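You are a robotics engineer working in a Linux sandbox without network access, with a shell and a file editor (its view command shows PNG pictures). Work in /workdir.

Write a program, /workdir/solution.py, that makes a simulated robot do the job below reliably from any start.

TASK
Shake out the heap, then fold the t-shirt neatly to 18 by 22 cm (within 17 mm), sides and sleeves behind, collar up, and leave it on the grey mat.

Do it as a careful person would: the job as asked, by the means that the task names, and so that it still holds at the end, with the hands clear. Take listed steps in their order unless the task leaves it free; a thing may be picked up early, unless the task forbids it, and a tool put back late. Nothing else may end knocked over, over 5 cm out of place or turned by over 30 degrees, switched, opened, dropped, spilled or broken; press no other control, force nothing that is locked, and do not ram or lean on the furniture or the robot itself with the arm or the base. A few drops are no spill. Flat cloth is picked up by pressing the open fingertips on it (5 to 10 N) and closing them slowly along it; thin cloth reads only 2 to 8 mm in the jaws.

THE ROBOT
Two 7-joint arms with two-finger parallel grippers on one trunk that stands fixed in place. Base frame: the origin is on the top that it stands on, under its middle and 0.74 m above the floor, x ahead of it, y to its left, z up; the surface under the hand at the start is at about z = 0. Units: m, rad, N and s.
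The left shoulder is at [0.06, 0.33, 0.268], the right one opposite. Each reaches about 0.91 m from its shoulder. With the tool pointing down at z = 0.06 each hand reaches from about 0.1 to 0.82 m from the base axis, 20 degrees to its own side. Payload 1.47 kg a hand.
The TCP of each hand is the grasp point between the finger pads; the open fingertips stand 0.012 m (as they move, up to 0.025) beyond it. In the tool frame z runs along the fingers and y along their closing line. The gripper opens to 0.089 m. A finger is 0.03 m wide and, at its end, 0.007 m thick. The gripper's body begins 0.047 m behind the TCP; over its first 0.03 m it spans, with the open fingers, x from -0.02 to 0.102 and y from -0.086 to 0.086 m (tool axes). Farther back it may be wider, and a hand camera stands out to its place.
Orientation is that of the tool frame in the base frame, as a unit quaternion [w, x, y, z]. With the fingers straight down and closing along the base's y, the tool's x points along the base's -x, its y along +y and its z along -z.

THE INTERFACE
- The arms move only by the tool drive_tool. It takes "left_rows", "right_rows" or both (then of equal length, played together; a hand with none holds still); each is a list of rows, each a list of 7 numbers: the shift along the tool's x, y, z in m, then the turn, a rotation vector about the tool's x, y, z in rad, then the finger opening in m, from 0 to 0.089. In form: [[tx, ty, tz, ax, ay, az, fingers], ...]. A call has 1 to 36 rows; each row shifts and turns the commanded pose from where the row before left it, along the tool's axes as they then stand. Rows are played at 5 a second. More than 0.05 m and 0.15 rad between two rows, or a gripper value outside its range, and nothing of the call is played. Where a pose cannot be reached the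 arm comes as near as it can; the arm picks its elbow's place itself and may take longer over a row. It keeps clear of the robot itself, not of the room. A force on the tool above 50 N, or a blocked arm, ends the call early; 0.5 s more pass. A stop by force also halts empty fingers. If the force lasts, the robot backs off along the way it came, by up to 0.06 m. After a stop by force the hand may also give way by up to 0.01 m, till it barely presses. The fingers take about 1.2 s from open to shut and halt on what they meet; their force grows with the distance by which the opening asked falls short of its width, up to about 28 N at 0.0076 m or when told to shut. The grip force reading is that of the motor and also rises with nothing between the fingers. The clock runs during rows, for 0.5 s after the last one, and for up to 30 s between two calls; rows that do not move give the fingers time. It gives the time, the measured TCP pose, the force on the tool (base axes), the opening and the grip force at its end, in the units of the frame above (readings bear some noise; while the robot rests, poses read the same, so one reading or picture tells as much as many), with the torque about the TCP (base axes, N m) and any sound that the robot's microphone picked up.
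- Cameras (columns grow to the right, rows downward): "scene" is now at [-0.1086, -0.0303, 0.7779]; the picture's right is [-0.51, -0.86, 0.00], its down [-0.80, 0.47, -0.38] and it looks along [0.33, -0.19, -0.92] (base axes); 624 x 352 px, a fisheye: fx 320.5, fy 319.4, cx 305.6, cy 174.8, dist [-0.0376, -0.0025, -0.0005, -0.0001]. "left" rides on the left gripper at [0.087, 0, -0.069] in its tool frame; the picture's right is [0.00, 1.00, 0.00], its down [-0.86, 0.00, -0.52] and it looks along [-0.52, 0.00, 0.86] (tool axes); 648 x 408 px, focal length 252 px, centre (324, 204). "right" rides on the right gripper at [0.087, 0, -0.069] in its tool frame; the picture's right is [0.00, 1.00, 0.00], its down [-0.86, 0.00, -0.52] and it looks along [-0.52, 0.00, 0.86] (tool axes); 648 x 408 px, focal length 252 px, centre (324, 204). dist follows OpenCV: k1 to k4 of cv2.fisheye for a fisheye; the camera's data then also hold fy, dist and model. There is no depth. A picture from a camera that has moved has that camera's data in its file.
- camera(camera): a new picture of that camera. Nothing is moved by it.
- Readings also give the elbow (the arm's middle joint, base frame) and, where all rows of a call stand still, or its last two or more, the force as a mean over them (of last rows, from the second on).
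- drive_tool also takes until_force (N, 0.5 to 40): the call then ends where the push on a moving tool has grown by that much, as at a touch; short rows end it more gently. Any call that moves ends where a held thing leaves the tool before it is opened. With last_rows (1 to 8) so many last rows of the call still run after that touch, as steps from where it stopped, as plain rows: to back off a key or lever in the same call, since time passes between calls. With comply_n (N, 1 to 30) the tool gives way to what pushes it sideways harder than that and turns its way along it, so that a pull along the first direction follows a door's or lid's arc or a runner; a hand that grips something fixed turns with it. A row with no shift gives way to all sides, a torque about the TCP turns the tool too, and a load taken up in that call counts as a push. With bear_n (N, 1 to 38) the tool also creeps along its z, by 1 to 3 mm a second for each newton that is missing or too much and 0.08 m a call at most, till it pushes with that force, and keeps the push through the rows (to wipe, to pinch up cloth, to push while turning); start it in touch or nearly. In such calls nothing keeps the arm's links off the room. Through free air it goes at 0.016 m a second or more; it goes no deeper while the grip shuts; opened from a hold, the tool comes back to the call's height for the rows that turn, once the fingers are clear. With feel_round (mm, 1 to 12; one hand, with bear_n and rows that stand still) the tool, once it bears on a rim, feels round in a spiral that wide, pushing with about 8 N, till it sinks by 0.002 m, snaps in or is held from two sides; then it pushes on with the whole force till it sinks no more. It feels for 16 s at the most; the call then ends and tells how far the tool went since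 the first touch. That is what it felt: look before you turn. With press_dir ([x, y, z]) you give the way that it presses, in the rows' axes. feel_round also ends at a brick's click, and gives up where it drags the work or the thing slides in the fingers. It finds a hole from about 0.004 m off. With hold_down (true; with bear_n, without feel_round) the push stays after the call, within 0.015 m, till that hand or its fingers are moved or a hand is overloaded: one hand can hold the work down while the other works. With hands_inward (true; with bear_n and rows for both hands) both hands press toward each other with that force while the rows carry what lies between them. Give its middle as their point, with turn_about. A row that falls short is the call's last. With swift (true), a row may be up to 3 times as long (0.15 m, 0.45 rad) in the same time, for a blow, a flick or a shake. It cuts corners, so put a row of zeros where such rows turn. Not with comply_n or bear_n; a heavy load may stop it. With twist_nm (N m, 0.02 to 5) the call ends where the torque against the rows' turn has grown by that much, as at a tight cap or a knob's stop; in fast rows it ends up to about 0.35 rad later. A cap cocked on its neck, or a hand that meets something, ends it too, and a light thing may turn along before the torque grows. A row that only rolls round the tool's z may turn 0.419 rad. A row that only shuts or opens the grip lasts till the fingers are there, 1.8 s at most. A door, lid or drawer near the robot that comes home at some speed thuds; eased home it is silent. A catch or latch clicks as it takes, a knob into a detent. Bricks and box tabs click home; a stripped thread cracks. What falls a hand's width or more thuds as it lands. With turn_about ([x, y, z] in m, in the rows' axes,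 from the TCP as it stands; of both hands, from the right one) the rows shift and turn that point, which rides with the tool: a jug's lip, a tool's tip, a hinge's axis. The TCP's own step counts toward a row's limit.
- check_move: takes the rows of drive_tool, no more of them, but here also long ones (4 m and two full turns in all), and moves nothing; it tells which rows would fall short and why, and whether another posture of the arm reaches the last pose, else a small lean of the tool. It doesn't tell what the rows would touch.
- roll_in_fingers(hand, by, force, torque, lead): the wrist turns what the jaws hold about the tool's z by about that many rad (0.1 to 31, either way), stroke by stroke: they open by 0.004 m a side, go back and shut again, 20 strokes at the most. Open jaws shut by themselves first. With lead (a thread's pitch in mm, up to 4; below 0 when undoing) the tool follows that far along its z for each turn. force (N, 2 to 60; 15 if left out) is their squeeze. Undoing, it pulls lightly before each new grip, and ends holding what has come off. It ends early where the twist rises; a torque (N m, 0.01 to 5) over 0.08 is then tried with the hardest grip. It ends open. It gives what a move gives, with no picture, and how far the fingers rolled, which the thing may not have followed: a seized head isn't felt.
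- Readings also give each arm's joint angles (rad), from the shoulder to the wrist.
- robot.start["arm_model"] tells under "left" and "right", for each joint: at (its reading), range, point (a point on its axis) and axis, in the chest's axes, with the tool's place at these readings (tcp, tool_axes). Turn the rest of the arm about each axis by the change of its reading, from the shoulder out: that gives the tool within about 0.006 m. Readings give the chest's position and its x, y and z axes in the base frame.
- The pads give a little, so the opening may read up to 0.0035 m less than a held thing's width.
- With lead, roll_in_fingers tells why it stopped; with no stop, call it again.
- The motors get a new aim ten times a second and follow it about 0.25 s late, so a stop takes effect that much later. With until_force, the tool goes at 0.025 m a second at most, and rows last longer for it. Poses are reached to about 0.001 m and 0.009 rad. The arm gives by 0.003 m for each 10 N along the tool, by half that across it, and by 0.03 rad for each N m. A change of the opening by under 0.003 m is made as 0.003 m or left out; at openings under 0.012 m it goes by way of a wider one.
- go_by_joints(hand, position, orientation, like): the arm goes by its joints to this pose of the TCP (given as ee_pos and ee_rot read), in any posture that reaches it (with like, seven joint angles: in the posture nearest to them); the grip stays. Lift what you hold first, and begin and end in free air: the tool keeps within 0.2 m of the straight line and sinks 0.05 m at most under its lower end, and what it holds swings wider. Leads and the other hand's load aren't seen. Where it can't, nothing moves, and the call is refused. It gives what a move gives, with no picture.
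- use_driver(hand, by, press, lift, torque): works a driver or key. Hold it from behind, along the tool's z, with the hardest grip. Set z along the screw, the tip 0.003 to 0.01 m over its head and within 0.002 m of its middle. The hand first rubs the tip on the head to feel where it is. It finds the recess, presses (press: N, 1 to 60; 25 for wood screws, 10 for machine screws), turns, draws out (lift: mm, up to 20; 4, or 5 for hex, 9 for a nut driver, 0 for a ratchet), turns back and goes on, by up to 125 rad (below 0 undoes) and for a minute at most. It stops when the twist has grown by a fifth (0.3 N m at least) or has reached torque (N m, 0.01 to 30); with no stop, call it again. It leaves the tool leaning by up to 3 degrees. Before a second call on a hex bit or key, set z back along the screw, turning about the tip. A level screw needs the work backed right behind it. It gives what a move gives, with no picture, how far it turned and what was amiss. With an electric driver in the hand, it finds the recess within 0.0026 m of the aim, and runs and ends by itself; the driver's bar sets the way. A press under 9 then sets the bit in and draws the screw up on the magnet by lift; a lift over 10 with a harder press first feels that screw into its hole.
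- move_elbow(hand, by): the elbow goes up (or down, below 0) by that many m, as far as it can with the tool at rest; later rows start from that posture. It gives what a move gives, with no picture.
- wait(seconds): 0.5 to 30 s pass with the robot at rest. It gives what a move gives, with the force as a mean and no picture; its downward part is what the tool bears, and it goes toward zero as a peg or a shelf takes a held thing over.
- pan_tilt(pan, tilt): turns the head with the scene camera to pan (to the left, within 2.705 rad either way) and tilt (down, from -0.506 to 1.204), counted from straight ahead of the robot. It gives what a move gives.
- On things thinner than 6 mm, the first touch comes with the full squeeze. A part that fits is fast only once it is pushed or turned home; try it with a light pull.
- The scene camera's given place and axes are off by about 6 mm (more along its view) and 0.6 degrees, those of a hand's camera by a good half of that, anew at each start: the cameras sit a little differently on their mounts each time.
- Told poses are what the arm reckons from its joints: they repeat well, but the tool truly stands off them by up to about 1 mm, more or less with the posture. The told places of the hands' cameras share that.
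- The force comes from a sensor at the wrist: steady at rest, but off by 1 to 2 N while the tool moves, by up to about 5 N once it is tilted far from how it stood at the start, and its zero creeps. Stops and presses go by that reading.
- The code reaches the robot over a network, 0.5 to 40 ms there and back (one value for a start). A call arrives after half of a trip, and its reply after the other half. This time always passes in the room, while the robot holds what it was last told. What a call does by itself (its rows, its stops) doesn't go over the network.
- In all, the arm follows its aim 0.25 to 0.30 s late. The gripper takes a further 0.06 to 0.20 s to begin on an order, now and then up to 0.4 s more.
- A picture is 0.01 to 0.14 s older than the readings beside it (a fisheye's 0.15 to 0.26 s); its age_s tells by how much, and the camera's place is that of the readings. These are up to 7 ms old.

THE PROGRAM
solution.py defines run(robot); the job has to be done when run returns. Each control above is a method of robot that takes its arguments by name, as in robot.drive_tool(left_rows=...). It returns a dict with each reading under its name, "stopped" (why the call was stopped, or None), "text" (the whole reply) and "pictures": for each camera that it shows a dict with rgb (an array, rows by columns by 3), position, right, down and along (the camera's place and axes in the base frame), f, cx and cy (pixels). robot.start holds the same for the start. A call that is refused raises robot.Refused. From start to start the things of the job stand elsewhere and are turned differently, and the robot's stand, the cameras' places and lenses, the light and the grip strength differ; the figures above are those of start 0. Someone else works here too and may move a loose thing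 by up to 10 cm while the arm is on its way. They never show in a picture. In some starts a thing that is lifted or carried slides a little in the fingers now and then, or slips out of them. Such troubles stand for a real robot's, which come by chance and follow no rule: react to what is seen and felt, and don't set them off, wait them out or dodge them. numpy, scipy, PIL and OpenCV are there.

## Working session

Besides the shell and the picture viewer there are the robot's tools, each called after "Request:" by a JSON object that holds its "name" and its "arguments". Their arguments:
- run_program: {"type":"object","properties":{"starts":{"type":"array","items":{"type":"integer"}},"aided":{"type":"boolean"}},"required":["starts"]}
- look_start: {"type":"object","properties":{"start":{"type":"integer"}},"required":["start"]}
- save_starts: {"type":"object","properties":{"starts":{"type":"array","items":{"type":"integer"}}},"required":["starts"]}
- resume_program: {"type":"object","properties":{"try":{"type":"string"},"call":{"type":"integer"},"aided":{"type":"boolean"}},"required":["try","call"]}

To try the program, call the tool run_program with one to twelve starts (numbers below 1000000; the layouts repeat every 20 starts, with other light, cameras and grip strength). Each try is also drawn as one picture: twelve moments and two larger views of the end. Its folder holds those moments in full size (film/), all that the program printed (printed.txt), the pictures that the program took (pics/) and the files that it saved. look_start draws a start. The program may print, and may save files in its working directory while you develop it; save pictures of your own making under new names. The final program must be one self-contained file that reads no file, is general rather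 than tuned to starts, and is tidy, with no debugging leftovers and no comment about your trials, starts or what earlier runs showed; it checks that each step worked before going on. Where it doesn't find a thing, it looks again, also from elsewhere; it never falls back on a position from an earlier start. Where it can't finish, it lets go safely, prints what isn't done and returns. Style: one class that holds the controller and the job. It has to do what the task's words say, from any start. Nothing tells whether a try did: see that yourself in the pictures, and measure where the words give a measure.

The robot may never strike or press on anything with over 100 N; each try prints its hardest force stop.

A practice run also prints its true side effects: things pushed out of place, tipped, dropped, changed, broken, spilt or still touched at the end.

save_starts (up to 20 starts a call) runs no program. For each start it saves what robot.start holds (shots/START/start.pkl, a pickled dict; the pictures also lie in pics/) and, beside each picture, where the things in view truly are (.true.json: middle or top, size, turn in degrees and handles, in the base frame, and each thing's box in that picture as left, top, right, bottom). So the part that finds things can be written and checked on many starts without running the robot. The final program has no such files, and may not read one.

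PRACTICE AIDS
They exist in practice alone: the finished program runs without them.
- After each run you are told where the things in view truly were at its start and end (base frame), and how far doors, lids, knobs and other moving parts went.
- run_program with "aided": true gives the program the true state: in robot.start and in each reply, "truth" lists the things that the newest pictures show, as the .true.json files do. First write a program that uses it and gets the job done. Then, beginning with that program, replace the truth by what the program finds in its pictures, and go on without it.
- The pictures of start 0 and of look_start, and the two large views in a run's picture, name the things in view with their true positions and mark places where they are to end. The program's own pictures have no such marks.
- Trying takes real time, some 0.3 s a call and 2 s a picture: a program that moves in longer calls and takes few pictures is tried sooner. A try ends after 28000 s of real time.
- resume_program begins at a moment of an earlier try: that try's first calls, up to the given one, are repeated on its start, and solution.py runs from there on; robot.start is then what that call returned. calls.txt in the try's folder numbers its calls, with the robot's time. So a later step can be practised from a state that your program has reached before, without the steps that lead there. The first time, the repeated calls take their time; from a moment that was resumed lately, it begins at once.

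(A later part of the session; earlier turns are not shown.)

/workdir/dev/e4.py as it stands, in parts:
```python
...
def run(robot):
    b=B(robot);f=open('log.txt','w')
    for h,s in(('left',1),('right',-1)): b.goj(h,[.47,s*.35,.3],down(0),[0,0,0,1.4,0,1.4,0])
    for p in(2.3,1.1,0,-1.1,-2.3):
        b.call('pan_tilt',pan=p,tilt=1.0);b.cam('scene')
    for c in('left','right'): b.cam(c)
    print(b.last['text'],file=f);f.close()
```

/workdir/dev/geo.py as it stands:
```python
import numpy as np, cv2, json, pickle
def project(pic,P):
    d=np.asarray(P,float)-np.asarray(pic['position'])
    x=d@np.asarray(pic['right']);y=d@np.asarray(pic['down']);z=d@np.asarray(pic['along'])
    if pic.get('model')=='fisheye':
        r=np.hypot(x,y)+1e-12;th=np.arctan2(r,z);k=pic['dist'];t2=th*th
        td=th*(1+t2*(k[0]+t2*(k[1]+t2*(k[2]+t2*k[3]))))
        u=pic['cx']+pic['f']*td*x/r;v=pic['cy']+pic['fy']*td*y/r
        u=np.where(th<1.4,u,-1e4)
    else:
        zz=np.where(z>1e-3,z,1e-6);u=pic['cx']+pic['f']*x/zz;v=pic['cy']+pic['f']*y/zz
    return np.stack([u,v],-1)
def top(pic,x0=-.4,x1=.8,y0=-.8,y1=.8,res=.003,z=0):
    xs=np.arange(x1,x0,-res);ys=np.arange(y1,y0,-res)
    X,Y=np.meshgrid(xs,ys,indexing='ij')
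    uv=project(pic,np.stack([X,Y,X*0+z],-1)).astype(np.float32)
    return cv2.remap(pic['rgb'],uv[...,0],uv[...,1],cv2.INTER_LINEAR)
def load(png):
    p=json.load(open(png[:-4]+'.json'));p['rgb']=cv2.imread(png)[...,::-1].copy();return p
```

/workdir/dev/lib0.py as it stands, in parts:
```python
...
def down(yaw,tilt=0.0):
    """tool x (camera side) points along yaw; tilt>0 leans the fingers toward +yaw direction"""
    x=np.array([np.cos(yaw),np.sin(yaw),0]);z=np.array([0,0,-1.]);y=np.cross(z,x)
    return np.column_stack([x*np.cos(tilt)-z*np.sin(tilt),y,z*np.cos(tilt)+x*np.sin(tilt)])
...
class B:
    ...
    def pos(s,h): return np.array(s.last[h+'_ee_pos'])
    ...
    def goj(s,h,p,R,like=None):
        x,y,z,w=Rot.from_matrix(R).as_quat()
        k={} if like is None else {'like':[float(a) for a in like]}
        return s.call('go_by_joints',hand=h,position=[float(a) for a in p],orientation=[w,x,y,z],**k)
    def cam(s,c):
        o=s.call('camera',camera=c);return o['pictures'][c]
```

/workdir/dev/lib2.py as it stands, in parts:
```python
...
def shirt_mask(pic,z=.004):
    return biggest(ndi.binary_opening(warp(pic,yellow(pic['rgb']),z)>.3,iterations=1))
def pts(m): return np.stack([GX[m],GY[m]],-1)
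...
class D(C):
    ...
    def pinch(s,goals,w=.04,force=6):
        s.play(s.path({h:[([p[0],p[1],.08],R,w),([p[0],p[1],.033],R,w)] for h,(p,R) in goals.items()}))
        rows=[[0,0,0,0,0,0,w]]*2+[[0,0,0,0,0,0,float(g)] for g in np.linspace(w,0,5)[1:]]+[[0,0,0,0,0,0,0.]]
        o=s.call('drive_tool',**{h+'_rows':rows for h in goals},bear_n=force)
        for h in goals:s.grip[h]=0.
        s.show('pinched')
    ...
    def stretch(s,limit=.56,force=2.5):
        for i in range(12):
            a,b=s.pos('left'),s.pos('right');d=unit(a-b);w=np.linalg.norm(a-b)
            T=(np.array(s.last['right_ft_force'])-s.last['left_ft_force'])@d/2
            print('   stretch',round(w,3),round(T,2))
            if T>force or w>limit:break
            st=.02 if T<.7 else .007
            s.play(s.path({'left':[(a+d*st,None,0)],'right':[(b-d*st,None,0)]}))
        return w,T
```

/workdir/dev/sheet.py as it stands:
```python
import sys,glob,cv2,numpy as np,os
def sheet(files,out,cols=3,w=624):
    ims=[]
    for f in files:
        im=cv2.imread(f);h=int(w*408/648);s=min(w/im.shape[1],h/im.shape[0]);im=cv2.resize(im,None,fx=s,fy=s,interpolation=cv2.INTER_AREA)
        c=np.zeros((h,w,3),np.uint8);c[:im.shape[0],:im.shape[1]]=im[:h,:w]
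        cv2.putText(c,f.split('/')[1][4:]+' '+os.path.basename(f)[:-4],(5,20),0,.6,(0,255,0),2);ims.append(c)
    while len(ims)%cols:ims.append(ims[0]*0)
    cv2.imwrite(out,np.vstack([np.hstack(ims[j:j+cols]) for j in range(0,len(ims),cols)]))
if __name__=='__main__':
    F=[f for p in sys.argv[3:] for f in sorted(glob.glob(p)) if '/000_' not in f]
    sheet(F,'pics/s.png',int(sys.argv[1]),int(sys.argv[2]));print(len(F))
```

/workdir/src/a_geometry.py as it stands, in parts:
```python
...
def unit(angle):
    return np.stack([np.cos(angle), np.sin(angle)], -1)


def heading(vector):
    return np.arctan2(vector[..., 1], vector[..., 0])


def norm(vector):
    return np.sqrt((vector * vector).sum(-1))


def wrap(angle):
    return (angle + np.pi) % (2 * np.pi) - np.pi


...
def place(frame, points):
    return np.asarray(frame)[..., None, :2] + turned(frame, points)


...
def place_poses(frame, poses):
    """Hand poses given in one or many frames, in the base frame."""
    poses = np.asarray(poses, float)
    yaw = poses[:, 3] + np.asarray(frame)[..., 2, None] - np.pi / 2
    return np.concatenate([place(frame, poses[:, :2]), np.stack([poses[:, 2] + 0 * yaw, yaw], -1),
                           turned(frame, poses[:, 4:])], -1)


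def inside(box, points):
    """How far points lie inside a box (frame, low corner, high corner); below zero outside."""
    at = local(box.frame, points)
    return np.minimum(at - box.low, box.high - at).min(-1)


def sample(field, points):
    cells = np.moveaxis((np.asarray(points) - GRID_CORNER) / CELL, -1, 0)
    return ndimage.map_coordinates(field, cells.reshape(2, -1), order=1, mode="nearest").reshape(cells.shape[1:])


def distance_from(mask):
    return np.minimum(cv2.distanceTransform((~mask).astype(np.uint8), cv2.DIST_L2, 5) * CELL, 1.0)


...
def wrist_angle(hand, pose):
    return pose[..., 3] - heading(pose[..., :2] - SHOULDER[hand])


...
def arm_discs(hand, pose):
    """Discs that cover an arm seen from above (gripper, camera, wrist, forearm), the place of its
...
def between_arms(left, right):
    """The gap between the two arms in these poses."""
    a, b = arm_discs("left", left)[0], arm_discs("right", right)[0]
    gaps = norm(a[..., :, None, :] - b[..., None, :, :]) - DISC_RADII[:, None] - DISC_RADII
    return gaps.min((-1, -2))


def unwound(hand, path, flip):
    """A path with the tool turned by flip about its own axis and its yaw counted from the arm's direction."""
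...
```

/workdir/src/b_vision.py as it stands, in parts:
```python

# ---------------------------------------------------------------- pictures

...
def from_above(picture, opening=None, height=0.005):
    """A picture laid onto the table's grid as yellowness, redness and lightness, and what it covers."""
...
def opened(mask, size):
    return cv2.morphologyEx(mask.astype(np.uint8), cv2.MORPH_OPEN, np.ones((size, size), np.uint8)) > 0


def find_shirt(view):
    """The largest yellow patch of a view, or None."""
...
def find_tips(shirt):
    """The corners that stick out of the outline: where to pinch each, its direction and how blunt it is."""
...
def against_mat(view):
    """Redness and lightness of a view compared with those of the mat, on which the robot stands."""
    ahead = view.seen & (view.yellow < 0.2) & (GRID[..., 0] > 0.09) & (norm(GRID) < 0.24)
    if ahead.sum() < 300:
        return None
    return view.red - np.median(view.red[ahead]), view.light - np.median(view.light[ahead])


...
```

```bash
cd /workdir && cat > src/c_job.py <<'E'

# ---------------------------------------------------------------- paths, in the shirt's frame

def arc(start, end, yaw, rise, drop, count):
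    """Poses that carry a pinched point over a fold and bring it down again."""
    angles = np.linspace(0, np.pi, count)
    part = (1 - np.cos(angles)) / 2
    path = np.zeros((count, 6))
    path[:, :2] = np.asarray(start) + part[:, None] * (np.asarray(end) - start)
    path[:, 2] = TOUCH + rise * np.sin(angles) + drop * part
    path[:, 3] = yaw
    return path


def side_fold(side, line, cuff, hem, count=4):
    """The paths of the cuff and of the side seam near the hem in a fold along across = side * line."""
    paths = []
    for across, along in (cuff, hem):
        reach = side * across - line
        paths.append(arc((across, along), (side * (line - reach + V['short']), along), V['side_yaw'],
                         0.85 * reach, V['side_drop'], count))
    return paths


def lay_profile(depth):
    """Distance from the end and height of hands that lay down cloth that hangs so deep."""
    return np.array([[depth + 0.05, depth + TOUCH + 0.03], [depth - 0.04, depth + TOUCH - 0.025],
                     [0.6 * depth - 0.01, 0.6 * depth + TOUCH], [0.3 * depth + 0.015, 0.3 * depth + TOUCH + 0.015],
                     [0.04, TOUCH + 0.035], [0, TOUCH + V['lay_drop']]])


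def overall(margins):
    """One figure for several clearances: the least counts most."""
    margins = np.minimum(np.stack(np.broadcast_arrays(*margins)), COMFORT)
    return margins.min(0) + 0.1 * (margins.mean(0) - margins.min(0))


PACKAGE = np.array([[-WIDTH / 2, 0], [WIDTH / 2, 0], [WIDTH / 2, LENGTH], [-WIDTH / 2, LENGTH]])


class Setback(Exception):
    """A step didn't go as planned; the hands let go and the shirt is looked at anew."""


class ShirtFolder:
    def __init__(self, robot):
        self.robot = robot
        self.reading = robot.start
        self.pose = {hand: REST[hand].copy() for hand in HANDS}
        self.opening = {hand: WIDE for hand in HANDS}
        self.random = np.random.default_rng(0)
        self.mat = self.table = self.room = self.shirt = None
        self.clutter = np.zeros(GRID.shape[:2], bool)
        self.from_clutter = distance_from(self.clutter)
        self.expected = None

    # ------------------------------------------------------------ controls

    def call(self, control, **arguments):
        try:
            reply = getattr(self.robot, control)(**arguments)
        except self.robot.Refused as refusal:
            raise Setback(f"{control} was refused: {refusal}")
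        self.reading = reply
        if reply["stopped"]:
            for hand in HANDS:
                self.pose[hand][:3] = self.position(hand)
                self.pose[hand][3] += wrap(heading(self.rotation(hand).apply([1, 0, 0])) - self.pose[hand][3])
            raise Setback(reply["stopped"])
        return reply

    def position(self, hand):
        return np.array(self.reading[hand + "_ee_pos"])

    def rotation(self, hand):
        return Rotation.from_quat(np.roll(self.reading[hand + "_ee_rot"], -1))

    def view(self, camera, height=0.005):
        picture = self.call("camera", camera=camera)["pictures"][camera]
        return from_above(picture, self.opening.get(camera), height)

    def play(self, paths, **options):
        """Plays one row for each pose of the hands' paths."""
        for first in range(0, len(next(iter(paths.values()))), 36):
            rows = {}
            for hand, path in paths.items():
                position, rotation = self.position(hand), self.rotation(hand)
                rows[hand + "_rows"] = []
                for pose in path[first:first + 36]:
                    goal = orientation(hand, pose)
                    row = [*rotation.inv().apply(pose[:3] - position), *(rotation.inv() * goal).as_rotvec()]
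                    rows[hand + "_rows"].append([*map(float, row), self.opening[hand]])
                    position, rotation = pose[:3], goal
            self.call("drive_tool", **rows, **options)
        for hand, path in paths.items():
            self.pose[hand] = path[-1].copy()
            if norm(self.position(hand) - path[-1][:3]) > 0.025:
                raise Setback(f"the {hand} hand fell short")

    def move(self, paths, step=0.045, **options):
        """Moves the hands together through the poses of their paths, in rows that aren't too long."""
        dense = {hand: [] for hand in paths}
        last = {hand: (self.position(hand), self.rotation(hand)) for hand in paths}
        starts = {hand: np.r_[self.position(hand), self.pose[hand][3:]] for hand in paths}
        for goals in zip(*paths.values()):
            for count in range(1, 120):
                legs = {hand: np.linspace(starts[hand], goal, count + 1)[1:] for hand, goal in zip(paths, goals)}
                turns = {hand: Rotation.concatenate([last[hand][1]] + [orientation(hand, pose) for pose in leg])
                         for hand, leg in legs.items()}
                if all(norm(leg[0, :3] - last[hand][0]) <= step
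                       and (turns[hand][:-1].inv() * turns[hand][1:]).magnitude().max() < 0.145
                       for hand, leg in legs.items()):
                    break
            for hand, leg in legs.items():
                dense[hand] += list(leg)
                starts[hand], last[hand] = leg[-1], (leg[-1, :3], turns[hand][-1])
        self.play(dense, **options)

    def at_height(self, hands, height):
        return {hand: [np.r_[self.pose[hand][:2], height, self.pose[hand][3:]]] for hand in hands}

    def straighten(self, hand):
        """Brings an arm to rest in its plain posture."""
        self.call("go_by_joints", hand=hand, position=REST[hand][:3].tolist(), like=PLAIN_POSTURE,
                  orientation=np.roll(orientation(hand, REST[hand]).as_quat(), 1).tolist())
        self.pose[hand] = REST[hand].copy()

    def swing(self, hand, start, goal, count=10):
        """A path through free air that keeps its distance from the arm's own base."""
        offsets = np.array([start[:2], goal[:2]]) - SHOULDER[hand]
        path = np.linspace(start, goal, count)
        path[:, :2] = SHOULDER[hand] + np.linspace(*norm(offsets), count)[:, None] * unit(np.linspace(*heading(offsets), count))
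        return path

    def travel(self, goals):
        """Takes empty hands to these poses, and the other one to rest, by the clearest of a few ways."""
        goals = {**REST, **goals}
        mixed = [{**self.pose, hand: pose} for hand in HANDS for pose in (goals[hand], REST[hand])]
        ways = [[goals]] + [[halfway, goals] for halfway in mixed] + [[REST, goals]]
        ways += [[REST, {**REST, hand: goals[hand]}, goals] for hand in HANDS]

        def paths(way):
            stops = [self.pose] + way
            return {hand: np.vstack([self.swing(hand, a[hand], b[hand])[1:] for a, b in zip(stops, stops[1:])])
                    for hand in HANDS}

        def gap(way):
            return min(between_arms(*paths(way).values()).min(), between_arms(*goals.values()) - 1e-3, 0.02)

        chosen = paths(max(ways, key=gap))
        chosen = {hand: path for hand, path in chosen.items() if abs(path - self.pose[hand]).max() > 1e-3}
        if chosen:
            self.move({hand: path[2::3] for hand, path in chosen.items()})

    # ------------------------------------------------------------ what is clear

    def clearance(self, plan):
        """For each step of a plan (hand: poses), how far the arms stay from limits, walls and each other."""
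        margins = [between_arms(plan["left"], plan["right"])] if len(plan) == 2 else []
        for hand, pose in plan.items():
            discs, elbow, reach = arm_discs(hand, pose)
            posts = norm(discs[..., :4, None, :] - POSTS[:, :2]) - DISC_RADII[:4, None] - POSTS[:, 2]
            posts[..., 2:] += 0.2 * np.maximum(pose[..., 2] - 0.05, 0)[..., None, None]
            margins += [reach, posts.min((-1, -2)), norm(elbow - [-0.07, 0]) - 0.14,
                        (inside(self.room, discs) - DISC_RADII).min(-1), inside(self.room, elbow) - 0.1,
                        0.15 * (WRIST_RANGE - abs(wrist_angle(hand, pose)))]
        return np.min(np.broadcast_arrays(*margins), 0)

    def ground(self, points):
        """How far cloth at these points lies from the table's edges, the robot and other things."""
        posts = (norm(points[..., None, :] - POSTS[:, :2]) - POSTS[:, 2]).min(-1)
        return np.minimum(np.minimum(inside(self.table, points), posts), sample(self.from_clutter, points) - 0.04)

    def grips(self, frame, paths, flips=(0, np.pi)):
        """Every way of giving these paths to the hands, each with its clearance."""
        paths = [place_poses(frame, path) for path in paths]
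        on_table = np.min([inside(self.table, path[..., 0, :2]) - 0.02 for path in paths], 0)
        for hands in itertools.permutations(HANDS, len(paths)):
            for turns in itertools.product(flips, repeat=len(paths)):
                plan = {hand: unwound(hand, path, turn) for hand, path, turn in zip(hands, paths, turns)}
                twist = sum(abs(wrist_angle(hand, path[..., 0, :])) for hand, path in plan.items())
                margin = np.minimum(self.clearance(plan).min(-1), on_table)
                yield plan, np.minimum(margin, COMFORT) - 0.0005 * twist

    def best_grip(self, frame, paths, flips=(0, np.pi)):
        return max(self.grips(frame, paths, flips), key=lambda grip: grip[1])

    def grip_margin(self, frames, paths):
        return np.max([margin for _, margin in self.grips(frames, paths)], 0)

    def search(self, footprint, score):
        """The frame, among those at which a footprint lies on the table, that scores best."""
        frames = self.random.uniform([0.08, -0.55, -np.pi], [0.75, 0.65, np.pi], (40000, 3))
        points = place(frames, footprint)
        rough = np.minimum(self.ground(points), points[..., 0] - 0.05).min(-1)
        frames = frames[rough >= min(-0.02, np.sort(rough)[-400])][:1200]
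        for spread in (0.025, 0.012, 0.005):
            best = frames[np.argsort(-score(frames))[:10]]
            frames = np.vstack([best, np.repeat(best, 20, 0) + self.random.normal(0, spread, (200, 3)) * [1, 1, 4]])
        scores = score(frames)
        return frames[scores.argmax()], scores.max()

    # ------------------------------------------------------------ looking

    def survey(self):
        """Looks round with the head, and returns its views."""
        views = []
        for pan in (1.1, -1.1, 0.0):
            self.call("pan_tilt", pan=pan, tilt=1.0)
            views.append(self.view("scene", 0.0))
        return views

    def look_down(self, point, height=0.005):
        """A view from high above a point of the table."""
        options = []
        for hand in HANDS:
            offset = point - SHOULDER[hand]
            out = unit(heading(offset))
            pose = np.r_[SHOULDER[hand] + np.clip(norm(offset) - 0.02, 0.37, 0.62) * out, 0.48, heading(out), 0.45 * out]
            margin = min(self.clearance({**REST, hand: pose}), 0.02)
            options.append((margin - 0.02 * abs(norm(offset) - 0.5), hand, pose))
        _, hand, pose = max(options, key=lambda option: option[0])
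        self.opening = {hand: WIDE for hand in HANDS}
        self.travel({hand: pose})
        return self.view(hand, height)

    def note_clutter(self, view, shirt):
        colours = against_mat(view)
        if colours:
            seen = view.seen & (inside(self.table, GRID) > 0)
            other = opened((colours[0] < -0.35) & seen & ~(shirt.mask if shirt else False), 4)
            self.clutter[seen] = (other & (norm(GRID) > 0.1))[seen]
            self.from_clutter = distance_from(self.clutter)

    def places_to_look(self):
        """Where the shirt is expected, then where the head sees it, then all over the table."""
        if self.expected is not None:
            yield self.expected
        self.travel({})
        for view in self.survey():
            view.seen &= inside(self.table, GRID) > -0.1
            shirt = find_shirt(view)
            if shirt:
                yield shirt.middle
        for across in (-0.55, 0.55, 0.0):
            yield np.array([0.35, across])

    def look(self):
        """Finds the shirt and sees all of it from above."""
        for point in self.places_to_look():
            for _ in range(3):
                view = self.look_down(point)
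                view.seen &= inside(self.table, GRID) > -0.2
                shirt = find_shirt(view)
                self.note_clutter(view, shirt)
                if shirt is None or shirt.whole or norm(shirt.middle - point) < 0.02:
                    break
                point = shirt.middle
            if shirt:
                self.shirt, self.expected = shirt, shirt.middle
                return shirt
        raise Setback("the shirt is nowhere to be seen")

    def shift_seen(self, hand, point):
        """By how much the cloth round a point lies otherwise under the hand than it did from high above."""
        view = self.view(hand)
        near = (norm(GRID - point) < 0.06) & view.seen
        cells, yellow = GRID[near][::3], sample(np.float32(view.yellow > 0.28), GRID[near][::3]) > 0.5
        shifts = np.mgrid[-8:9, -8:9].reshape(2, -1).T * CELL
        wrong = ((sample(self.shirt.outside, cells - shifts[:, None]) < 0) != yellow).mean(1)
        best = np.argmin(wrong + 1.5 * norm(shifts))
        self.note('hover', hand, shifts[best], wrong[best], wrong[len(shifts) // 2])
        if wrong[best] > 0.15:
            raise Setback("the shirt no longer lies where it was seen")
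        return shifts[best]

    # ------------------------------------------------------------ handling cloth

    def pinch(self, poses):
        """Presses the open fingertips on the cloth at these poses and closes them slowly."""
        self.opening.update({hand: V['span'] for hand in poses})
        self.travel({hand: np.r_[pose[:2], HOVER, pose[3:]] for hand, pose in poses.items()})
        shifts = {hand: self.shift_seen(hand, pose[:2]) for hand, pose in poses.items()}
        self.move({hand: [np.r_[pose[:2] + shifts[hand], height, pose[3:]] for height in (0.07, TOUCH + 0.006)]
                   for hand, pose in poses.items()})
        rows = [[0.0] * 6 + [V['span'] * part] for part in (1, 1, 0.75, 0.5, 0.25, 0, 0)]
        self.opening.update({hand: 0.0 for hand in poses})
        self.call("drive_tool", **{hand + "_rows": rows for hand in poses}, bear_n=6)
        self.check_held(poses)

    def check_held(self, hands):
        self.note('held', [self.reading[hand + "_opening"] for hand in hands])
        for hand in hands:
            if self.reading[hand + "_opening"] < 0.0006:
                raise Setback(f"the {hand} hand holds no cloth")

    def release(self, hands):
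        self.opening.update({hand: V['span'] + 0.005 for hand in hands})
        self.move({hand: [self.pose[hand]] * 2 for hand in hands})
        self.move(self.at_height(hands, max(HOVER, *(self.pose[hand][2] + 0.03 for hand in hands))))

    def shake(self, hands, stroke):
        jerk = np.r_[stroke, 0, 0, 0]
        self.play({hand: [self.pose[hand] + part * jerk for part in (1, 1, 0, 0, 1, 1, 0, 0)] for hand in hands}, swift=True)
        self.check_held(hands)

    def stretch(self, limit):
        """Draws the hands apart until the cloth between them is taut, and returns their distance."""
        while True:
            line = (self.pose["left"] - self.pose["right"])[:2]
            pull = (np.subtract(self.reading["right_ft_force"], self.reading["left_ft_force"]))[:2] @ line / norm(line) / 2
            self.note('stretch', norm(line), pull)
            if pull > 2 or norm(line) > limit:
                return norm(line)
            step = np.r_[line / norm(line) * (0.015 if pull < 0.7 else 0.005), 0, 0, 0, 0]
            self.move({"left": [self.pose["left"] + step], "right": [self.pose["right"] - step]})

    def let_go(self):
        """Lowers whatever the hands hold onto the table, opens them and brings them to rest."""
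        holding = [hand for hand in HANDS if self.opening[hand] == 0 and self.reading[hand + "_opening"] > 0.0006]
        steps = [lambda: self.lower(holding), lambda: self.release(HANDS), lambda: self.travel({})]
        for step in steps + [lambda hand=hand: self.straighten(hand) for hand in HANDS]:
            try:
                step()
            except Setback as setback:
                print("While letting go:", setback)

    def lower(self, hands):
        if hands and max(self.pose[hand][2] for hand in hands) > HOVER:
            middle = np.mean([self.pose[hand][:2] for hand in hands], 0)
            shifts = np.mgrid[-15:16, -15:16].reshape(2, -1).T * 0.02
            plan = {hand: np.array([np.r_[self.pose[hand][:2] + shift * (hand in hands), 0.1, self.pose[hand][3:]]
                                    for shift in shifts]) for hand in HANDS}
            worth = np.minimum(self.ground(middle + shifts), 0.2) + 10 * np.minimum(self.clearance(plan), 0)
            best = np.argmax(worth - 0.05 * norm(shifts))
            self.move({hand: [np.r_[plan[hand][best, :2], self.pose[hand][2:]], plan[hand][best]] for hand in hands})
            self.expected = middle + shifts[best]

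    # ------------------------------------------------------------ shaking out and laying down

    def carrying(self, hold, frames, width, start):
        """The hands' paths from the start, by the place for shaking, to a held edge laid down at these frames.

        The cloth trails along the frame's heading; hold.side tells on which side of it the first hand is."""
        profile = lay_profile(hold.depth)
        profile = np.vstack([[0.55 * hold.depth, min(hold.depth + 0.13, 0.57)], profile])
        centres = place(frames, profile[:, :1] * [0, 1])
        heights = np.broadcast_to(profile[:, 1], centres.shape[:-1])
        first = np.mean([pose[:2] for pose in start.values()], 0)
        lift = max(0.2, next(iter(start.values()))[2])
        part = np.linspace(0, 1, 5)[:-1]
        centres = np.concatenate([first + part[:, None] * (centres[..., :1, :] - first), centres], -2)
        heights = np.concatenate([lift + np.sqrt(part) * (heights[..., :1] - lift), heights], -1)
        part = np.r_[part, np.ones(len(profile))]
        if len(start) == 1:
            (hand, pose), = start.items()
            yaw = heading(centres - SHOULDER[hand]) + wrist_angle(hand, pose) * (1 - part)
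            return {hand: np.concatenate([centres, np.stack([heights, yaw, 0 * yaw, 0 * yaw], -1)], -1)}
        line = (start["left"] - start["right"])[:2]
        before, after = (wrap(angle - np.pi / 2) for angle in (heading(line), frames[..., 2] - hold.side * np.pi / 2))
        turn = (after - before)[..., None] * part
        half = (norm(line) + (width - norm(line)) * np.arange(len(part)).clip(3, 4) % 3) if False else None
        half = np.where(np.arange(len(part)) < 4, norm(line), width)[:, None] / 2 * unit(heading(line) + turn)
        return {hand: np.concatenate([centres + sign * half, np.stack([heights, start[hand][3] + turn, 0 * turn, 0 * turn], -1)], -1)
                for hand, sign in zip(HANDS, (1, -1))}

    def plan_lay(self, hold, width, start):
        """The best frame for laying down what is held, and its score."""
        def score(frames):
            plan = {**REST, **self.carrying(hold, frames, width, start)}
            for hand in start:
                twist = wrist_angle(hand, plan[hand])
                plan[hand][..., 3] -= twist - np.clip(twist, -hold.twist, hold.twist)
            return overall([self.clearance(plan).min(-1), *hold.worth(frames)])

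        return self.search(hold.footprint, score)

    def shake_out(self, hold, start, frame):
        """Pinches the cloth, lifts it, shakes it out and lays it down at the frame."""
        self.pinch(start)
        width = norm((start["left"] - start["right"])[:2]) if len(start) == 2 else 0
        self.move({hand: path[:5] for hand, path in self.carrying(hold, frame, width, start).items()})
        self.shake(start, [0, 0, -0.12])
        if len(start) == 2:
            width = self.stretch(hold.width) - 0.012
            if hold.width - width > 0.06:
                again, score = self.plan_lay(hold, width, {hand: self.pose[hand] for hand in HANDS})
                frame = again if score > -0.01 else frame
            start = {hand: self.pose[hand] for hand in HANDS}
            self.move({hand: path[1:5] for hand, path in self.carrying(hold, frame, width, start).items()})
            self.shake(start, [*(0.08 * unit(frame[2])), 0])
            self.snap('hang')
        self.move({hand: path[5:] for hand, path in self.carrying(hold, frame, width, start).items()})
        self.check_held(start)
        self.release(start)
        self.expected = place(frame, [[0, 0.45 * hold.depth]])[0]

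    def hang_by_tip(self, shirt):
        """Shakes the cloth out by one corner and lays it down as a strip."""
        options = []
        for tip in find_tips(shirt):
            plan, margin = self.best_grip(np.r_[tip.point, tip.direction], [[[0, 0, height, np.pi / 2, 0, 0] for height in (TOUCH, HOVER)]])
            worth = norm(tip.point - shirt.cells.mean(0)) - 0.2 * tip.blunt + self.random.normal(0, 0.005)
            options.append((worth + min(margin, 0.02) - (margin < -0.005), {hand: path[0] for hand, path in plan.items()}))
        start = max(options, key=lambda option: option[0])[1]
        footprint = np.array([[0, 0], [0, 0.5], [-0.12, 0.3], [0.12, 0.3], [-0.08, 0.45], [0.08, 0.45]])
        ends = [[[0, along, TOUCH, np.pi / 2, 0, 0]] for along in (0, 0.48)]
        hold = SimpleNamespace(depth=0.46, twist=2.5, footprint=footprint, worth=lambda frames: [
            self.ground(place(frames, footprint)).min(-1), self.grip_margin(frames, ends)])
        frame, score = self.plan_lay(hold, 0, start)
        self.note('tip', start, frame, score)
        self.shake_out(hold, start, frame)

    def hang_by_ends(self, shirt):
        """Shakes the cloth out by its two farthest corners, if it is long enough for that."""
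        options = []
        for a, b in itertools.combinations(find_tips(shirt), 2):
            length = norm(a.point - b.point)
            if length > 0.37:
                frame = np.r_[a.point, heading(b.point - a.point)]
                plan, margin = self.best_grip(frame, [[[0, along, TOUCH, np.pi / 2, 0, 0]] for along in (0, length)])
                if margin > -0.005:
                    options.append((length - 0.1 * (a.blunt + b.blunt) + self.random.normal(0, 0.004),
                                    {hand: path[0] for hand, path in plan.items()}))
        if not options:
            return False
        start = max(options, key=lambda option: option[0])[1]
        footprint = np.array([[-0.25, 0], [0.25, 0], [-0.14, 0.3], [0.14, 0.3]])
        plans = []
        for side in (1, -1):
            hold = SimpleNamespace(depth=0.3, width=0.52, side=side, twist=2.5, footprint=footprint, worth=lambda frames: [
                self.ground(place(frames, footprint[:2])).min(-1), 0.5 * self.ground(place(frames, footprint[2:])).min(-1) + 0.01])
            frame, score = self.plan_lay(hold, hold.width, start)
            plans.append((score - 0.005 * (np.cos(frame[2]) < 0), hold, frame))
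        score, hold, frame = max(plans, key=lambda plan: plan[0])
        self.note('ends', start, frame, score, hold.side)
        self.shake_out(hold, start, frame)
        return True

    def hang_by_shoulders(self, frame, face_up):
        """Shakes the shirt out by its shoulders and lays it face down where it can be folded.

        Where that can't be reached, it is laid so that the hands can change shoulders."""
        across = V['sx']
        along = np.interp(across, HALF_OUTLINE[6:3:-1, 0], HALF_OUTLINE[6:3:-1, 1]) - V['s_in']
        paths = [[[side * across, along, TOUCH, V['s_yaw'], 0, 0]] for side in (1, -1)]
        footprint = (HALF_OUTLINE[[1, 2, 4, 6], None] * [[1, -1], [-1, -1]] + [0, along]).reshape(-1, 2)

        def shirt_frames(frames):
            return np.concatenate([place(frames, [[0, along]])[..., 0, :], frames[..., 2:] + np.pi], -1)

        def swapped(frames, hand):
            margins = [margin for plan, margin in self.grips(shirt_frames(frames), paths) if next(iter(plan)) == hand]
            return [np.max(margins, 0), self.ground(place(frames, footprint)).min(-1) + 0.03]

        grips = sorted(self.grips(frame, paths), key=lambda grip: -grip[1])
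        plans = []
        for first in HANDS:
            for plan, margin in [grip for grip in grips if next(iter(grip[0])) == first and grip[1] > -0.005][:2]:
                start = {hand: path[0] for hand, path in plan.items()}
                side = 1 if face_up == (first == "left") else -1
                hold = SimpleNamespace(depth=along, width=2 * across, side=side, twist=9, footprint=footprint,
                                       worth=lambda frames: self.fold_margins(shirt_frames(frames)))
                plans.append((*self.plan_lay(hold, hold.width, start), hold, start))
                if plans[-1][1] > 0.015:
                    break
        if not plans:
            return False
        if max(plan[1] for plan in plans) < -0.005:
            start = {hand: path[0] for hand, path in grips[0][0].items()}
            for side in (1, -1):
                hold = SimpleNamespace(depth=along, width=2 * across, side=side, twist=9, footprint=footprint,
                                       worth=lambda frames, side=side: swapped(frames, HANDS[side < 0]))
                plans.append((*self.plan_lay(hold, hold.width, start), hold, start))
        self.note('shoulders', [(plan[0], plan[1], plan[2].side) for plan in plans])
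        lay, score, hold, start = max(plans, key=lambda plan: plan[1])
        self.shake_out(hold, start, lay)
        return True

E
cat > src/d_fold.py <<'E'
    # ------------------------------------------------------------ folding

    def shift_to_mat(self, frames):
        """How far the folded shirt has to move along its axis to lie on the mat, and how well it then does."""
        shifts = np.arange(-0.14, 0.25, 0.01)
        corners = place(frames, (PACKAGE + shifts[:, None, None] * [0, 1]).reshape(-1, 2))
        margins = np.minimum(inside(self.mat, corners), self.ground(corners) - 0.04)
        margins = margins.reshape(*margins.shape[:-1], -1, 4).min(-1)
        best = np.argmax(np.minimum(margins, 0.03) - 0.05 * abs(shifts), -1)
        return shifts[best], np.take_along_axis(margins, best[..., None], -1)[..., 0]

    def fold_margins(self, frames):
        """The clearances of all folds of a shirt that lies flat at these frames."""
        shift, on_mat = self.shift_to_mat(frames)
        moved = frames + np.concatenate([shift[..., None] * unit(frames[..., 2]), 0 * shift[..., None]], -1)
        margins = [on_mat + 0.01, COMFORT - 0.05 * abs(shift), self.ground(place(frames, OUTLINE[::10])).min(-1) + 0.03]
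        for side in (1, -1):
            paths = side_fold(side, WIDTH / 2, (side * 0.215, 0.295), (side * 0.145, 0.05))
            both = self.grip_margin(frames, paths)
            margins.append(both if not V['single'] else np.maximum(both, np.minimum(*(self.grip_margin(frames, [path]) for path in paths)) - 0.01))
        margins.append(self.grip_margin(frames, [[[side * 0.068, 0.41, TOUCH, np.pi * (side < 0), 0, 0]] for side in (1, -1)]))
        margins.append(self.grip_margin(moved, [[[side * 0.068, along, height, np.pi * (side < 0), 0, 0]
                                                 for along, height in ((0.26, 0.24), (0.12, 0.15), (0.02, TOUCH))] for side in (1, -1)]))
        return margins

E
cat > dev/off.py <<'E'
import sys,glob,json,time,pickle,os;sys.path.insert(0,'dev')
from geo import load
V=dict(short=.015,side_yaw=1.5708,side_drop=.01,lay_drop=.004,span=.04,sx=.14,s_in=.012,s_yaw=0.,single=False)
exec(''.join(open(f).read() for f in sorted(glob.glob('src/[a-d]_*.py'))))
np.set_printoptions(precision=3,suppress=True,linewidth=170)
MATS={1:(.195,.02,-90),3:(.145,-.13,-90),11:(.195,.12,-90),4:(-.011,-.088,45),14:(.06,-.088,45),0:(.06,-.018,45),2:(.131,-.018,45),9:(.131,.053,45),5:(.202,.053,45)}
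class Fake: start={}
def setup(s):
    f=ShirtFolder(Fake);f.note=lambda *a:print('   ',*a);x,y,a=MATS[s];fr=np.array([x,y,np.radians(a)+np.pi/2])
    B=lambda lo,hi:SimpleNamespace(frame=fr,low=np.array(lo),high=np.array(hi))
    f.mat=B([-.43,-.27],[.43,.27]);f.table=B([-.66,-.29],[.66,.56]);f.room=B([-.66,-.79],[1.16,.56])
    if a<0: f.clutter=(abs(GRID[...,0]-(x+.1))<.11)&(GRID[...,1]>y+.28)&(GRID[...,1]<y+.55);f.from_clutter=distance_from(f.clutter)
    return f
E
cat > dev/t.py <<'E'
exec(open('dev/off.py').read())
for s in MATS:
    f=setup(s)
    for single in(False,True):
      V['single']=single
      for up in(True,False):
        t=time.time();got=[]
        f.shake_out=lambda hold,start,lay:got.append((hold,lay))
        f.note=lambda a,b:print(s,'single',single,'up',up,[(p[0].round(2).tolist(),round(float(p[1]),3),p[2]) for p in b],end=' ')
        r=f.hang_by_shoulders(np.array([.05,.12 if s not in(1,3,11) else -.05,0.]),up)
        lay=got[0][1];F=np.r_[place(lay,[[0,.387]])[0],lay[2]+np.pi]
        print('%.1fs'%(time.time()-t),np.array(f.fold_margins(F)),f.shift_to_mat(F)[0].round(2))
E
python3 dev/t.py
```

```text
1 single False up True [([0.28, 0.08, -1.1], -0.002, -1), ([0.26, -0.12, 1.09], -0.003, -1)] 2.2s [ 0.042  0.029  0.067  0.039  0.036  0.006 -0.005] 0.22
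1 single False up False [([0.59, -0.01, -3.16], 0.021, 1)] 1.1s [0.047 0.04  0.116 0.021 0.025 0.024 0.021] 0.0
1 single True up True [([0.26, 0.0, 0.0], 0.003, -1), ([0.26, -0.01, -0.01], 0.003, -1)] 2.5s [ 0.049  0.029  0.045  0.03   0.03   0.023 -0.004] 0.22
1 single True up False [([0.61, -0.0, -3.15], 0.025, 1)] 1.2s [0.042 0.04  0.12  0.03  0.03  0.024 0.024] -0.01
3 single False up True [([0.27, 0.06, -1.26], -0.002, -1), ([0.24, -0.13, 0.91], -0.008, -1)] 2.1s [ 0.     0.032  0.016  0.039 -0.003 -0.001 -0.004] 0.16
3 single False up False [([0.58, -0.08, 2.95], -0.011, 1), ([0.59, -0.0, -3.16], -0.014, 1), ([0.51, -0.14, 2.27], -0.029, 1), ([0.33, 0.1, -1.38], 0.014, -1)] 2.6s [-0.031  0.03   0.001  0.039 -0.012 -0.028 -0.048] 0.19
3 single True up True [([0.27, 0.06, -1.28], -0.003, -1), ([0.26, -0.1, 0.98], -0.008, -1)] 2.4s [ 0.003  0.032  0.016  0.039 -0.001 -0.004 -0.004] 0.15
3 single True up False [([0.6, -0.1, 3.03], -0.006, 1), ([0.6, -0.08, 3.09], -0.005, 1), ([0.51, -0.13, 2.28], -0.029, 1), ([0.38, -0.16, 1.21], 0.008, -1)] 2.9s [-0.095  0.028 -0.01   0.039 -0.012 -0.044 -0.065] 0.24
11 single False up True [([0.27, 0.1, -1.08], -0.002, -1), ([0.27, -0.1, 1.09], -0.001, -1)] 2.1s [ 0.043  0.029  0.056  0.023  0.039  0.004 -0.004] 0.21
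11 single False up False [([0.59, -0.01, -3.16], 0.021, 1)] 1.0s [0.047 0.04  0.139 0.021 0.025 0.024 0.021] 0.0
11 single True up True [([0.26, 0.0, 0.0], 0.003, -1), ([0.26, -0.01, -0.01], 0.003, -1)] 2.4s [ 0.049  0.029  0.139  0.03   0.03   0.023 -0.004] 0.22
11 single True up False [([0.61, -0.0, -3.15], 0.025, 1)] 1.1s [0.042 0.04  0.122 0.03  0.03  0.024 0.024] -0.01
4 single False up True [([0.25, -0.02, 1.27], -0.018, -1), ([0.21, 0.23, -0.78], -0.027, -1), ([0.45, -0.05, 2.4], -0.039, 1), ([0.18, 0.23, -0.86], 0.008, -1)] 1.6s [-0.001  0.037  0.008  0.008 -0.07  -0.013 -0.033] 0.05
4 single False up False [([0.34, -0.06, 2.22], -0.027, 1), ([0.29, -0.1, 2.06], -0.016, 1), ([0.28, -0.12, 1.87], -0.033, 1), ([0.19, 0.23, -0.86], 0.008, -1)] 1.6s [-0.005  0.037  0.008  0.007 -0.068 -0.014 -0.033] 0.05
4 single True up True [([0.23, -0.0, 1.09], -0.02, -1), ([0.2, 0.22, -0.76], -0.027, -1), ([0.28, -0.12, 1.87], -0.033, 1), ([0.18, 0.23, -0.85], 0.008, -1)] 1.8s [-0.001  0.037  0.008  0.008 -0.067 -0.011 -0.033] 0.05
4 single True up False [([0.29, -0.11, 2.05], -0.017, 1), ([0.28, -0.13, 1.97], -0.015, 1), ([0.26, -0.11, 1.95], -0.033, 1), ([0.18, 0.23, -0.85], 0.008, -1)] 1.8s [-0.003  0.037  0.01   0.011 -0.069 -0.013 -0.032] 0.05
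14 single False up True [([0.27, -0.05, 1.23], -0.001, -1), ([0.22, 0.21, -0.74], -0.025, -1)] 1.7s [ 0.047  0.03   0.004  0.002 -0.002  0.007 -0.002] 0.19
14 single False up False [([0.44, 0.24, -2.16], -0.025, 1), ([0.29, -0.14, 1.93], -0.013, 1), ([0.47, -0.07, 2.36], -0.035, 1), ([0.22, 0.21, -0.95], 0.014, -1)] 2.2s [ 0.041  0.036  0.014  0.013 -0.055 -0.015 -0.037] 0.08
14 single True up True [([0.27, -0.04, 1.22], -0.002, -1), ([0.22, 0.21, -0.75], -0.025, -1)] 2.1s [ 0.046  0.03   0.003  0.026 -0.003  0.007 -0.003] 0.19
14 single True up False [([0.46, 0.05, -3.1], -0.01, 1), ([0.28, -0.15, 1.88], -0.011, 1), ([0.49, -0.09, 2.33], -0.034, 1), ([0.21, 0.21, -0.97], 0.014, -1)] 2.5s [ 0.044  0.036  0.014  0.013 -0.065 -0.014 -0.032] 0.08
0 single False up True [([0.19, 0.23, -0.61], -0.026, -1), ([0.18, 0.23, -0.61], -0.026, -1), ([0.46, -0.04, 2.41], -0.04, 1), ([0.18, 0.23, -0.85], 0.007, -1)] 2.1s [ 0.043  0.035  0.009  0.009 -0.067 -0.011 -0.036] 0.09
0 single False up False [([0.39, -0.06, 2.24], -0.026, 1), ([0.29, -0.13, 1.97], -0.018, 1), ([0.45, -0.04, 2.42], -0.041, 1), ([0.18, 0.23, -0.86], 0.008, -1)] 2.1s [ 0.043  0.035  0.009  0.008 -0.071 -0.013 -0.036] 0.09
0 single True up True [([0.19, 0.23, -0.63], -0.026, -1), ([0.19, 0.23, -0.6], -0.026, -1), ([0.27, -0.11, 1.95], -0.033, 1), ([0.18, 0.23, -0.84], 0.007, -1)] 2.3s [ 0.04   0.036  0.01   0.016 -0.07  -0.014 -0.036] 0.08
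0 single True up False [([0.31, -0.07, 2.13], -0.023, 1), ([0.35, -0.07, 2.16], -0.026, 1), ([0.46, -0.01, 2.43], -0.043, 1), ([0.19, 0.23, -0.85], 0.008, -1)] 2.3s [ 0.043  0.035  0.009  0.008 -0.068 -0.014 -0.037] 0.09
2 single False up True [([0.2, 0.21, -0.59], -0.025, -1), ([0.2, 0.22, -0.59], -0.025, -1), ([0.26, -0.13, 1.84], -0.033, 1), ([0.22, 0.21, -0.95], 0.014, -1)] 2.6s [ 0.045  0.036  0.013  0.016 -0.058 -0.015 -0.036] 0.08
2 single False up False [([0.46, 0.07, -3.07], -0.013, 1), ([0.42, -0.08, 2.19], -0.026, 1), ([0.48, -0.08, 2.34], -0.034, 1), ([0.22, 0.21, -0.95], 0.014, -1)] 2.6s [ 0.043  0.036  0.013  0.013 -0.055 -0.015 -0.037] 0.08
2 single True up True [([0.21, 0.25, -0.51], -0.025, -1), ([0.25, 0.07, 0.34], -0.021, -1), ([0.47, -0.07, 2.36], -0.035, 1), ([0.21, 0.21, -0.94], 0.014, -1)] 3.0s [ 0.04   0.036  0.013  0.02  -0.06  -0.014 -0.037] 0.07
2 single True up False [([0.46, 0.05, 3.18], -0.01, 1), ([0.41, -0.05, 2.18], -0.025, 1), ([0.49, -0.09, 2.33], -0.034, 1), ([0.21, 0.21, -0.95], 0.014, -1)] 3.0s [ 0.046  0.036  0.013  0.017 -0.061 -0.014 -0.035] 0.08
9 single False up True [([0.18, 0.22, -0.59], -0.026, -1), ([0.18, 0.22, -0.56], -0.026, -1), ([0.36, 0.31, -1.99], -0.044, 1), ([0.19, 0.23, -0.86], 0.008, -1)] 2.7s [ 0.043  0.035  0.009  0.008 -0.069 -0.014 -0.037] 0.09
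9 single False up False [([0.36, -0.08, 2.14], -0.026, 1), ([0.29, -0.1, 2.06], -0.017, 1), ([0.46, -0.04, 2.39], -0.039, 1), ([0.18, 0.23, -0.86], 0.008, -1)] 2.6s [ 0.043  0.035  0.009  0.008 -0.071 -0.013 -0.036] 0.09
9 single True up True [([0.19, 0.24, -0.47], -0.026, -1), ([0.2, 0.28, -0.4], -0.025, -1), ([0.28, -0.12, 1.87], -0.033, 1), ([0.17, 0.24, -0.8], 0.003, -1)] 2.8s [ 0.042  0.036  0.008  0.03  -0.071 -0.022 -0.035] 0.07
9 single True up False [([0.37, -0.05, 2.23], -0.026, 1), ([0.37, -0.05, 2.22], -0.026, 1), ([0.44, -0.04, 2.43], -0.041, 1), ([0.18, 0.23, -0.87], 0.007, -1)] 2.8s [ 0.041  0.035  0.006  0.005 -0.071 -0.014 -0.035] 0.09
5 single False up True [([0.2, 0.21, -0.59], -0.025, -1), ([0.2, 0.22, -0.58], -0.025, -1), ([0.45, -0.05, 2.4], -0.037, 1), ([0.21, 0.21, -0.95], 0.014, -1)] 2.6s [ 0.048  0.036  0.014  0.018 -0.064 -0.014 -0.033] 0.08
5 single False up False [([0.46, 0.06, -3.08], -0.013, 1), ([0.29, -0.14, 1.92], -0.014, 1), ([0.48, -0.09, 2.32], -0.034, 1), ([0.21, 0.21, -0.96], 0.015, -1)] 2.6s [ 0.044  0.036  0.013  0.014 -0.06  -0.014 -0.034] 0.08
5 single True up True [([0.27, 0.21, 0.1], 0.003, -1), ([0.27, 0.21, 0.12], 0.002, -1)] 2.5s [ 0.047  0.032  0.021  0.03   0.     0.001 -0.004] 0.16
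5 single True up False [([0.46, 0.09, -3.02], -0.018, 1), ([0.63, 0.16, 3.02], -0.016, 1), ([0.48, -0.06, 2.36], -0.036, 1), ([0.22, 0.21, -0.96], 0.013, -1)] 3.0s [ 0.042  0.036  0.013  0.012 -0.056 -0.016 -0.035] 0.08
```

```bash
cd /workdir && cat > dev/e5.py <<'E'
def run(robot):
    b=B(robot);f=open('log.txt','w')
    for h,s in(('left',1),('right',-1)): b.goj(h,[.47,s*.35,.3],down(0),[0,0,0,1.4,0,1.4,0])
    for c,beta,yl,yr,z in [((.2,0),90,90,-90,.1),((.45,0),90,90,-90,.1),((.45,0),90,0,0,.1),((.25,.05),135,135,-45,.1),((.42,.25),135,100,-45,.1),((.38,0),20,20,-160,.1)]:
        u=np.array([np.cos(np.radians(beta)),np.sin(np.radians(beta))]);c=np.array(c)
        G=lambda d:{'left':[([*(c+u*d/2),z],down(np.radians(yl)),.04)],'right':[([*(c-u*d/2),z],down(np.radians(yr)),.04)]}
        b.play(b.path({'left':[([.4,.35,.2],down(np.radians(yl/2)),.04)],'right':[([.4,-.35,.2],down(np.radians(yr/2)),.04)]}))
        b.play(b.path(G(.22)))
        for d in(.16,.14,.12,.10,.08):
            P=b.path(G(d));o=robot.check_move(**{h+'_rows':b.rows(h,p) for h,p in P.items()})
            o2=b.play(P,until_force=3)
            print(c,beta,yl,d,'got %.3f'%np.linalg.norm(b.pos('left')-b.pos('right')),o['text'].replace('\n','|')[:150],o2['stopped'],b.last['left_elbow'],file=f)
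            if d==.14:b.cam('scene')
            if o2['stopped']:break
        b.play(b.path(G(.22)))
    f.close()
E
cat dev/lib0.py dev/e5.py > solution.py
```

```text
(no output)
```

Request:
{"name": "run_program", "arguments": {"starts": [1], "aided": true}}

```text
start 1: the program ran to its end; ended at 82 s after 72 calls; force stops 0; side effects: none; picture: runs/008_start1/film.png
truly, at the start (base frame, m): grey mat top [0.195, 0.02, 0.0], turned -90.0 degrees; yellow t-shirt middle [0.336, -0.485, 0.032], its own corners (two of the hem, then the upper outer ends) [[0.345, -0.406, 0.001], [0.339, -0.479, 0.001], [0.228, -0.513, 0.001], [0.421, -0.446, 0.001]], the middle of its top edge [0.295, -0.563, 0.005], 20% lying open
truly, at the end (base frame, m): grey mat top [0.195, 0.02, 0.0], turned -90.0 degrees; yellow t-shirt middle [0.336, -0.485, 0.032], its own corners (two of the hem, then the upper outer ends) [[0.345, -0.406, 0.001], [0.339, -0.479, 0.001], [0.228, -0.513, 0.001], [0.421, -0.446, 0.001]], the middle of its top edge [0.295, -0.563, 0.005], 20% lying open; tea towel middle [0.296, 0.433, 0.017], its own corners [[0.334, 0.561, 0.001], [0.306, 0.468, 0.001], [0.186, 0.341, 0.001], [0.399, 0.377, 0.001]], 30% lying open
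  STOPPED stopped in row 1 (left hand): the force on the tool changed by as much as was asked (hand on the other arm); the commanded pose now lies on the row's line, as far along as the tool got
  STOPPED stopped in row 1 (left hand): the force on the tool changed by as much as was asked (hand on the other arm); the commanded pose now lies on the row's line, as far along as the tool got
  STOPPED stopped in row 1 (right hand): the force on the tool changed by as much as was asked (hand on the other arm); the commanded pose now lies on the row's line, as far along as the tool got
  STOPPED stopped in row 1 (left hand): the force on the tool changed by as much as was asked (hand on the other arm); the commanded pose now lies on the row's line, as far along as the tool got
  STOPPED stopped in row 1 (left hand): the force on the tool changed by as much as was asked (hand on the other arm); the commanded pose now lies on the row's line, as far along as the tool got
  STOPPED stopped in row 1 (left hand): the force on the tool changed by as much as was asked (hand on the other arm); the commanded pose now lies on the row's line, as far along as the tool got
```

```bash
cd /workdir && cut -c1-290 runs/008_start1/log.txt; python3 dev/sheet.py 3 624 'runs/008_start1/pics/*scene.png'
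```

```text
[0.2 0. ] 90 90 0.16 got 0.160 every row is in reach None [-0.093, 0.3221, 0.5228]
[0.2 0. ] 90 90 0.14 got 0.140 every row is in reach None [-0.085, 0.316, 0.5281]
[0.2 0. ] 90 90 0.12 got 0.120 every row is in reach None [-0.079, 0.3091, 0.5301]
[0.2 0. ] 90 90 0.1 got 0.110 every row is in reach stopped in row 1 (left hand): the force on the tool changed by as much as was asked (hand on the other arm); the commanded pose now lies on the row's line, as far along as the tool got [-0.0759, 0.308, 0.5321]
[0.45 0.  ] 90 90 0.16 got 0.160 every row is in reach None [0.1569, 0.297, 0.548]
[0.45 0.  ] 90 90 0.14 got 0.141 every row is in reach None [0.1622, 0.296, 0.545]
[0.45 0.  ] 90 90 0.12 got 0.119 every row is in reach None [0.1669, 0.293, 0.543]
[0.45 0.  ] 90 90 0.1 got 0.111 every row is in reach stopped in row 1 (left hand): the force on the tool changed by as much as was asked (hand on the other arm); the commanded pose now lies on the row's line, as far along as the tool got [0.168, 0.291, 0.543]
[0.45 0.  ] 90 0 0.16 got 0.159 every row is in reach None [0.152, 0.2908, 0.5481]
[0.45 0.  ] 90 0 0.14 got 0.140 every row is in reach None [0.158, 0.288, 0.5461]
[0.45 0.  ] 90 0 0.12 got 0.140 every row is in reach stopped in row 1 (right hand): the force on the tool changed by as much as was asked (hand on the other arm); the commanded pose now lies on the row's line, as far along as the tool got [0.158, 0.288, 0.5461]
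[0.25 0.05] 135 135 0.16 got 0.159 every row is in reach None [-0.143, 0.3181, 0.4852]
[0.25 0.05] 135 135 0.14 got 0.140 every row is in reach None [-0.136, 0.3089, 0.4912]
[0.25 0.05] 135 135 0.12 got 0.120 every row is in reach None [-0.1269, 0.2989, 0.4969]
[0.25 0.05] 135 135 0.1 got 0.110 every row is in reach stopped in row 1 (left hand): the force on the tool changed by as much as was asked (hand on the other arm); the commanded pose now lies on the row's line, as far along as the tool got [-0.1209, 0.294, 0.5019]
[0.42 0.25] 135 100 0.16 got 0.161 every row is in reach None [0.0099, 0.3061, 0.561]
[0.42 0.25] 135 100 0.14 got 0.138 every row is in reach None [0.0159, 0.306, 0.562]
[0.42 0.25] 135 100 0.12 got 0.121 every row is in reach None [0.025, 0.3071, 0.5631]
[0.42 0.25] 135 100 0.1 got 0.106 every row is in reach stopped in row 1 (left hand): the force on the tool changed by as much as was asked (hand on the other arm); the commanded pose now lies on the row's line, as far along as the tool got [0.031, 0.308, 0.5631]
[0.38 0.  ] 20 20 0.16 got 0.161 every row is in reach None [0.1728, 0.2701, 0.5371]
[0.38 0.  ] 20 20 0.14 got 0.139 every row is in reach None [0.1699, 0.2689, 0.5381]
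[0.38 0.  ] 20 20 0.12 got 0.120 every row is in reach None [0.1641, 0.2701, 0.5401]
[0.38 0.  ] 20 20 0.1 got 0.109 every row is in reach stopped in row 1 (left hand): the force on the tool changed by as much as was asked (hand on the other arm); the commanded pose now lies on the row's line, as far along as the tool got [0.1651, 0.2737, 0.5411]
6
```

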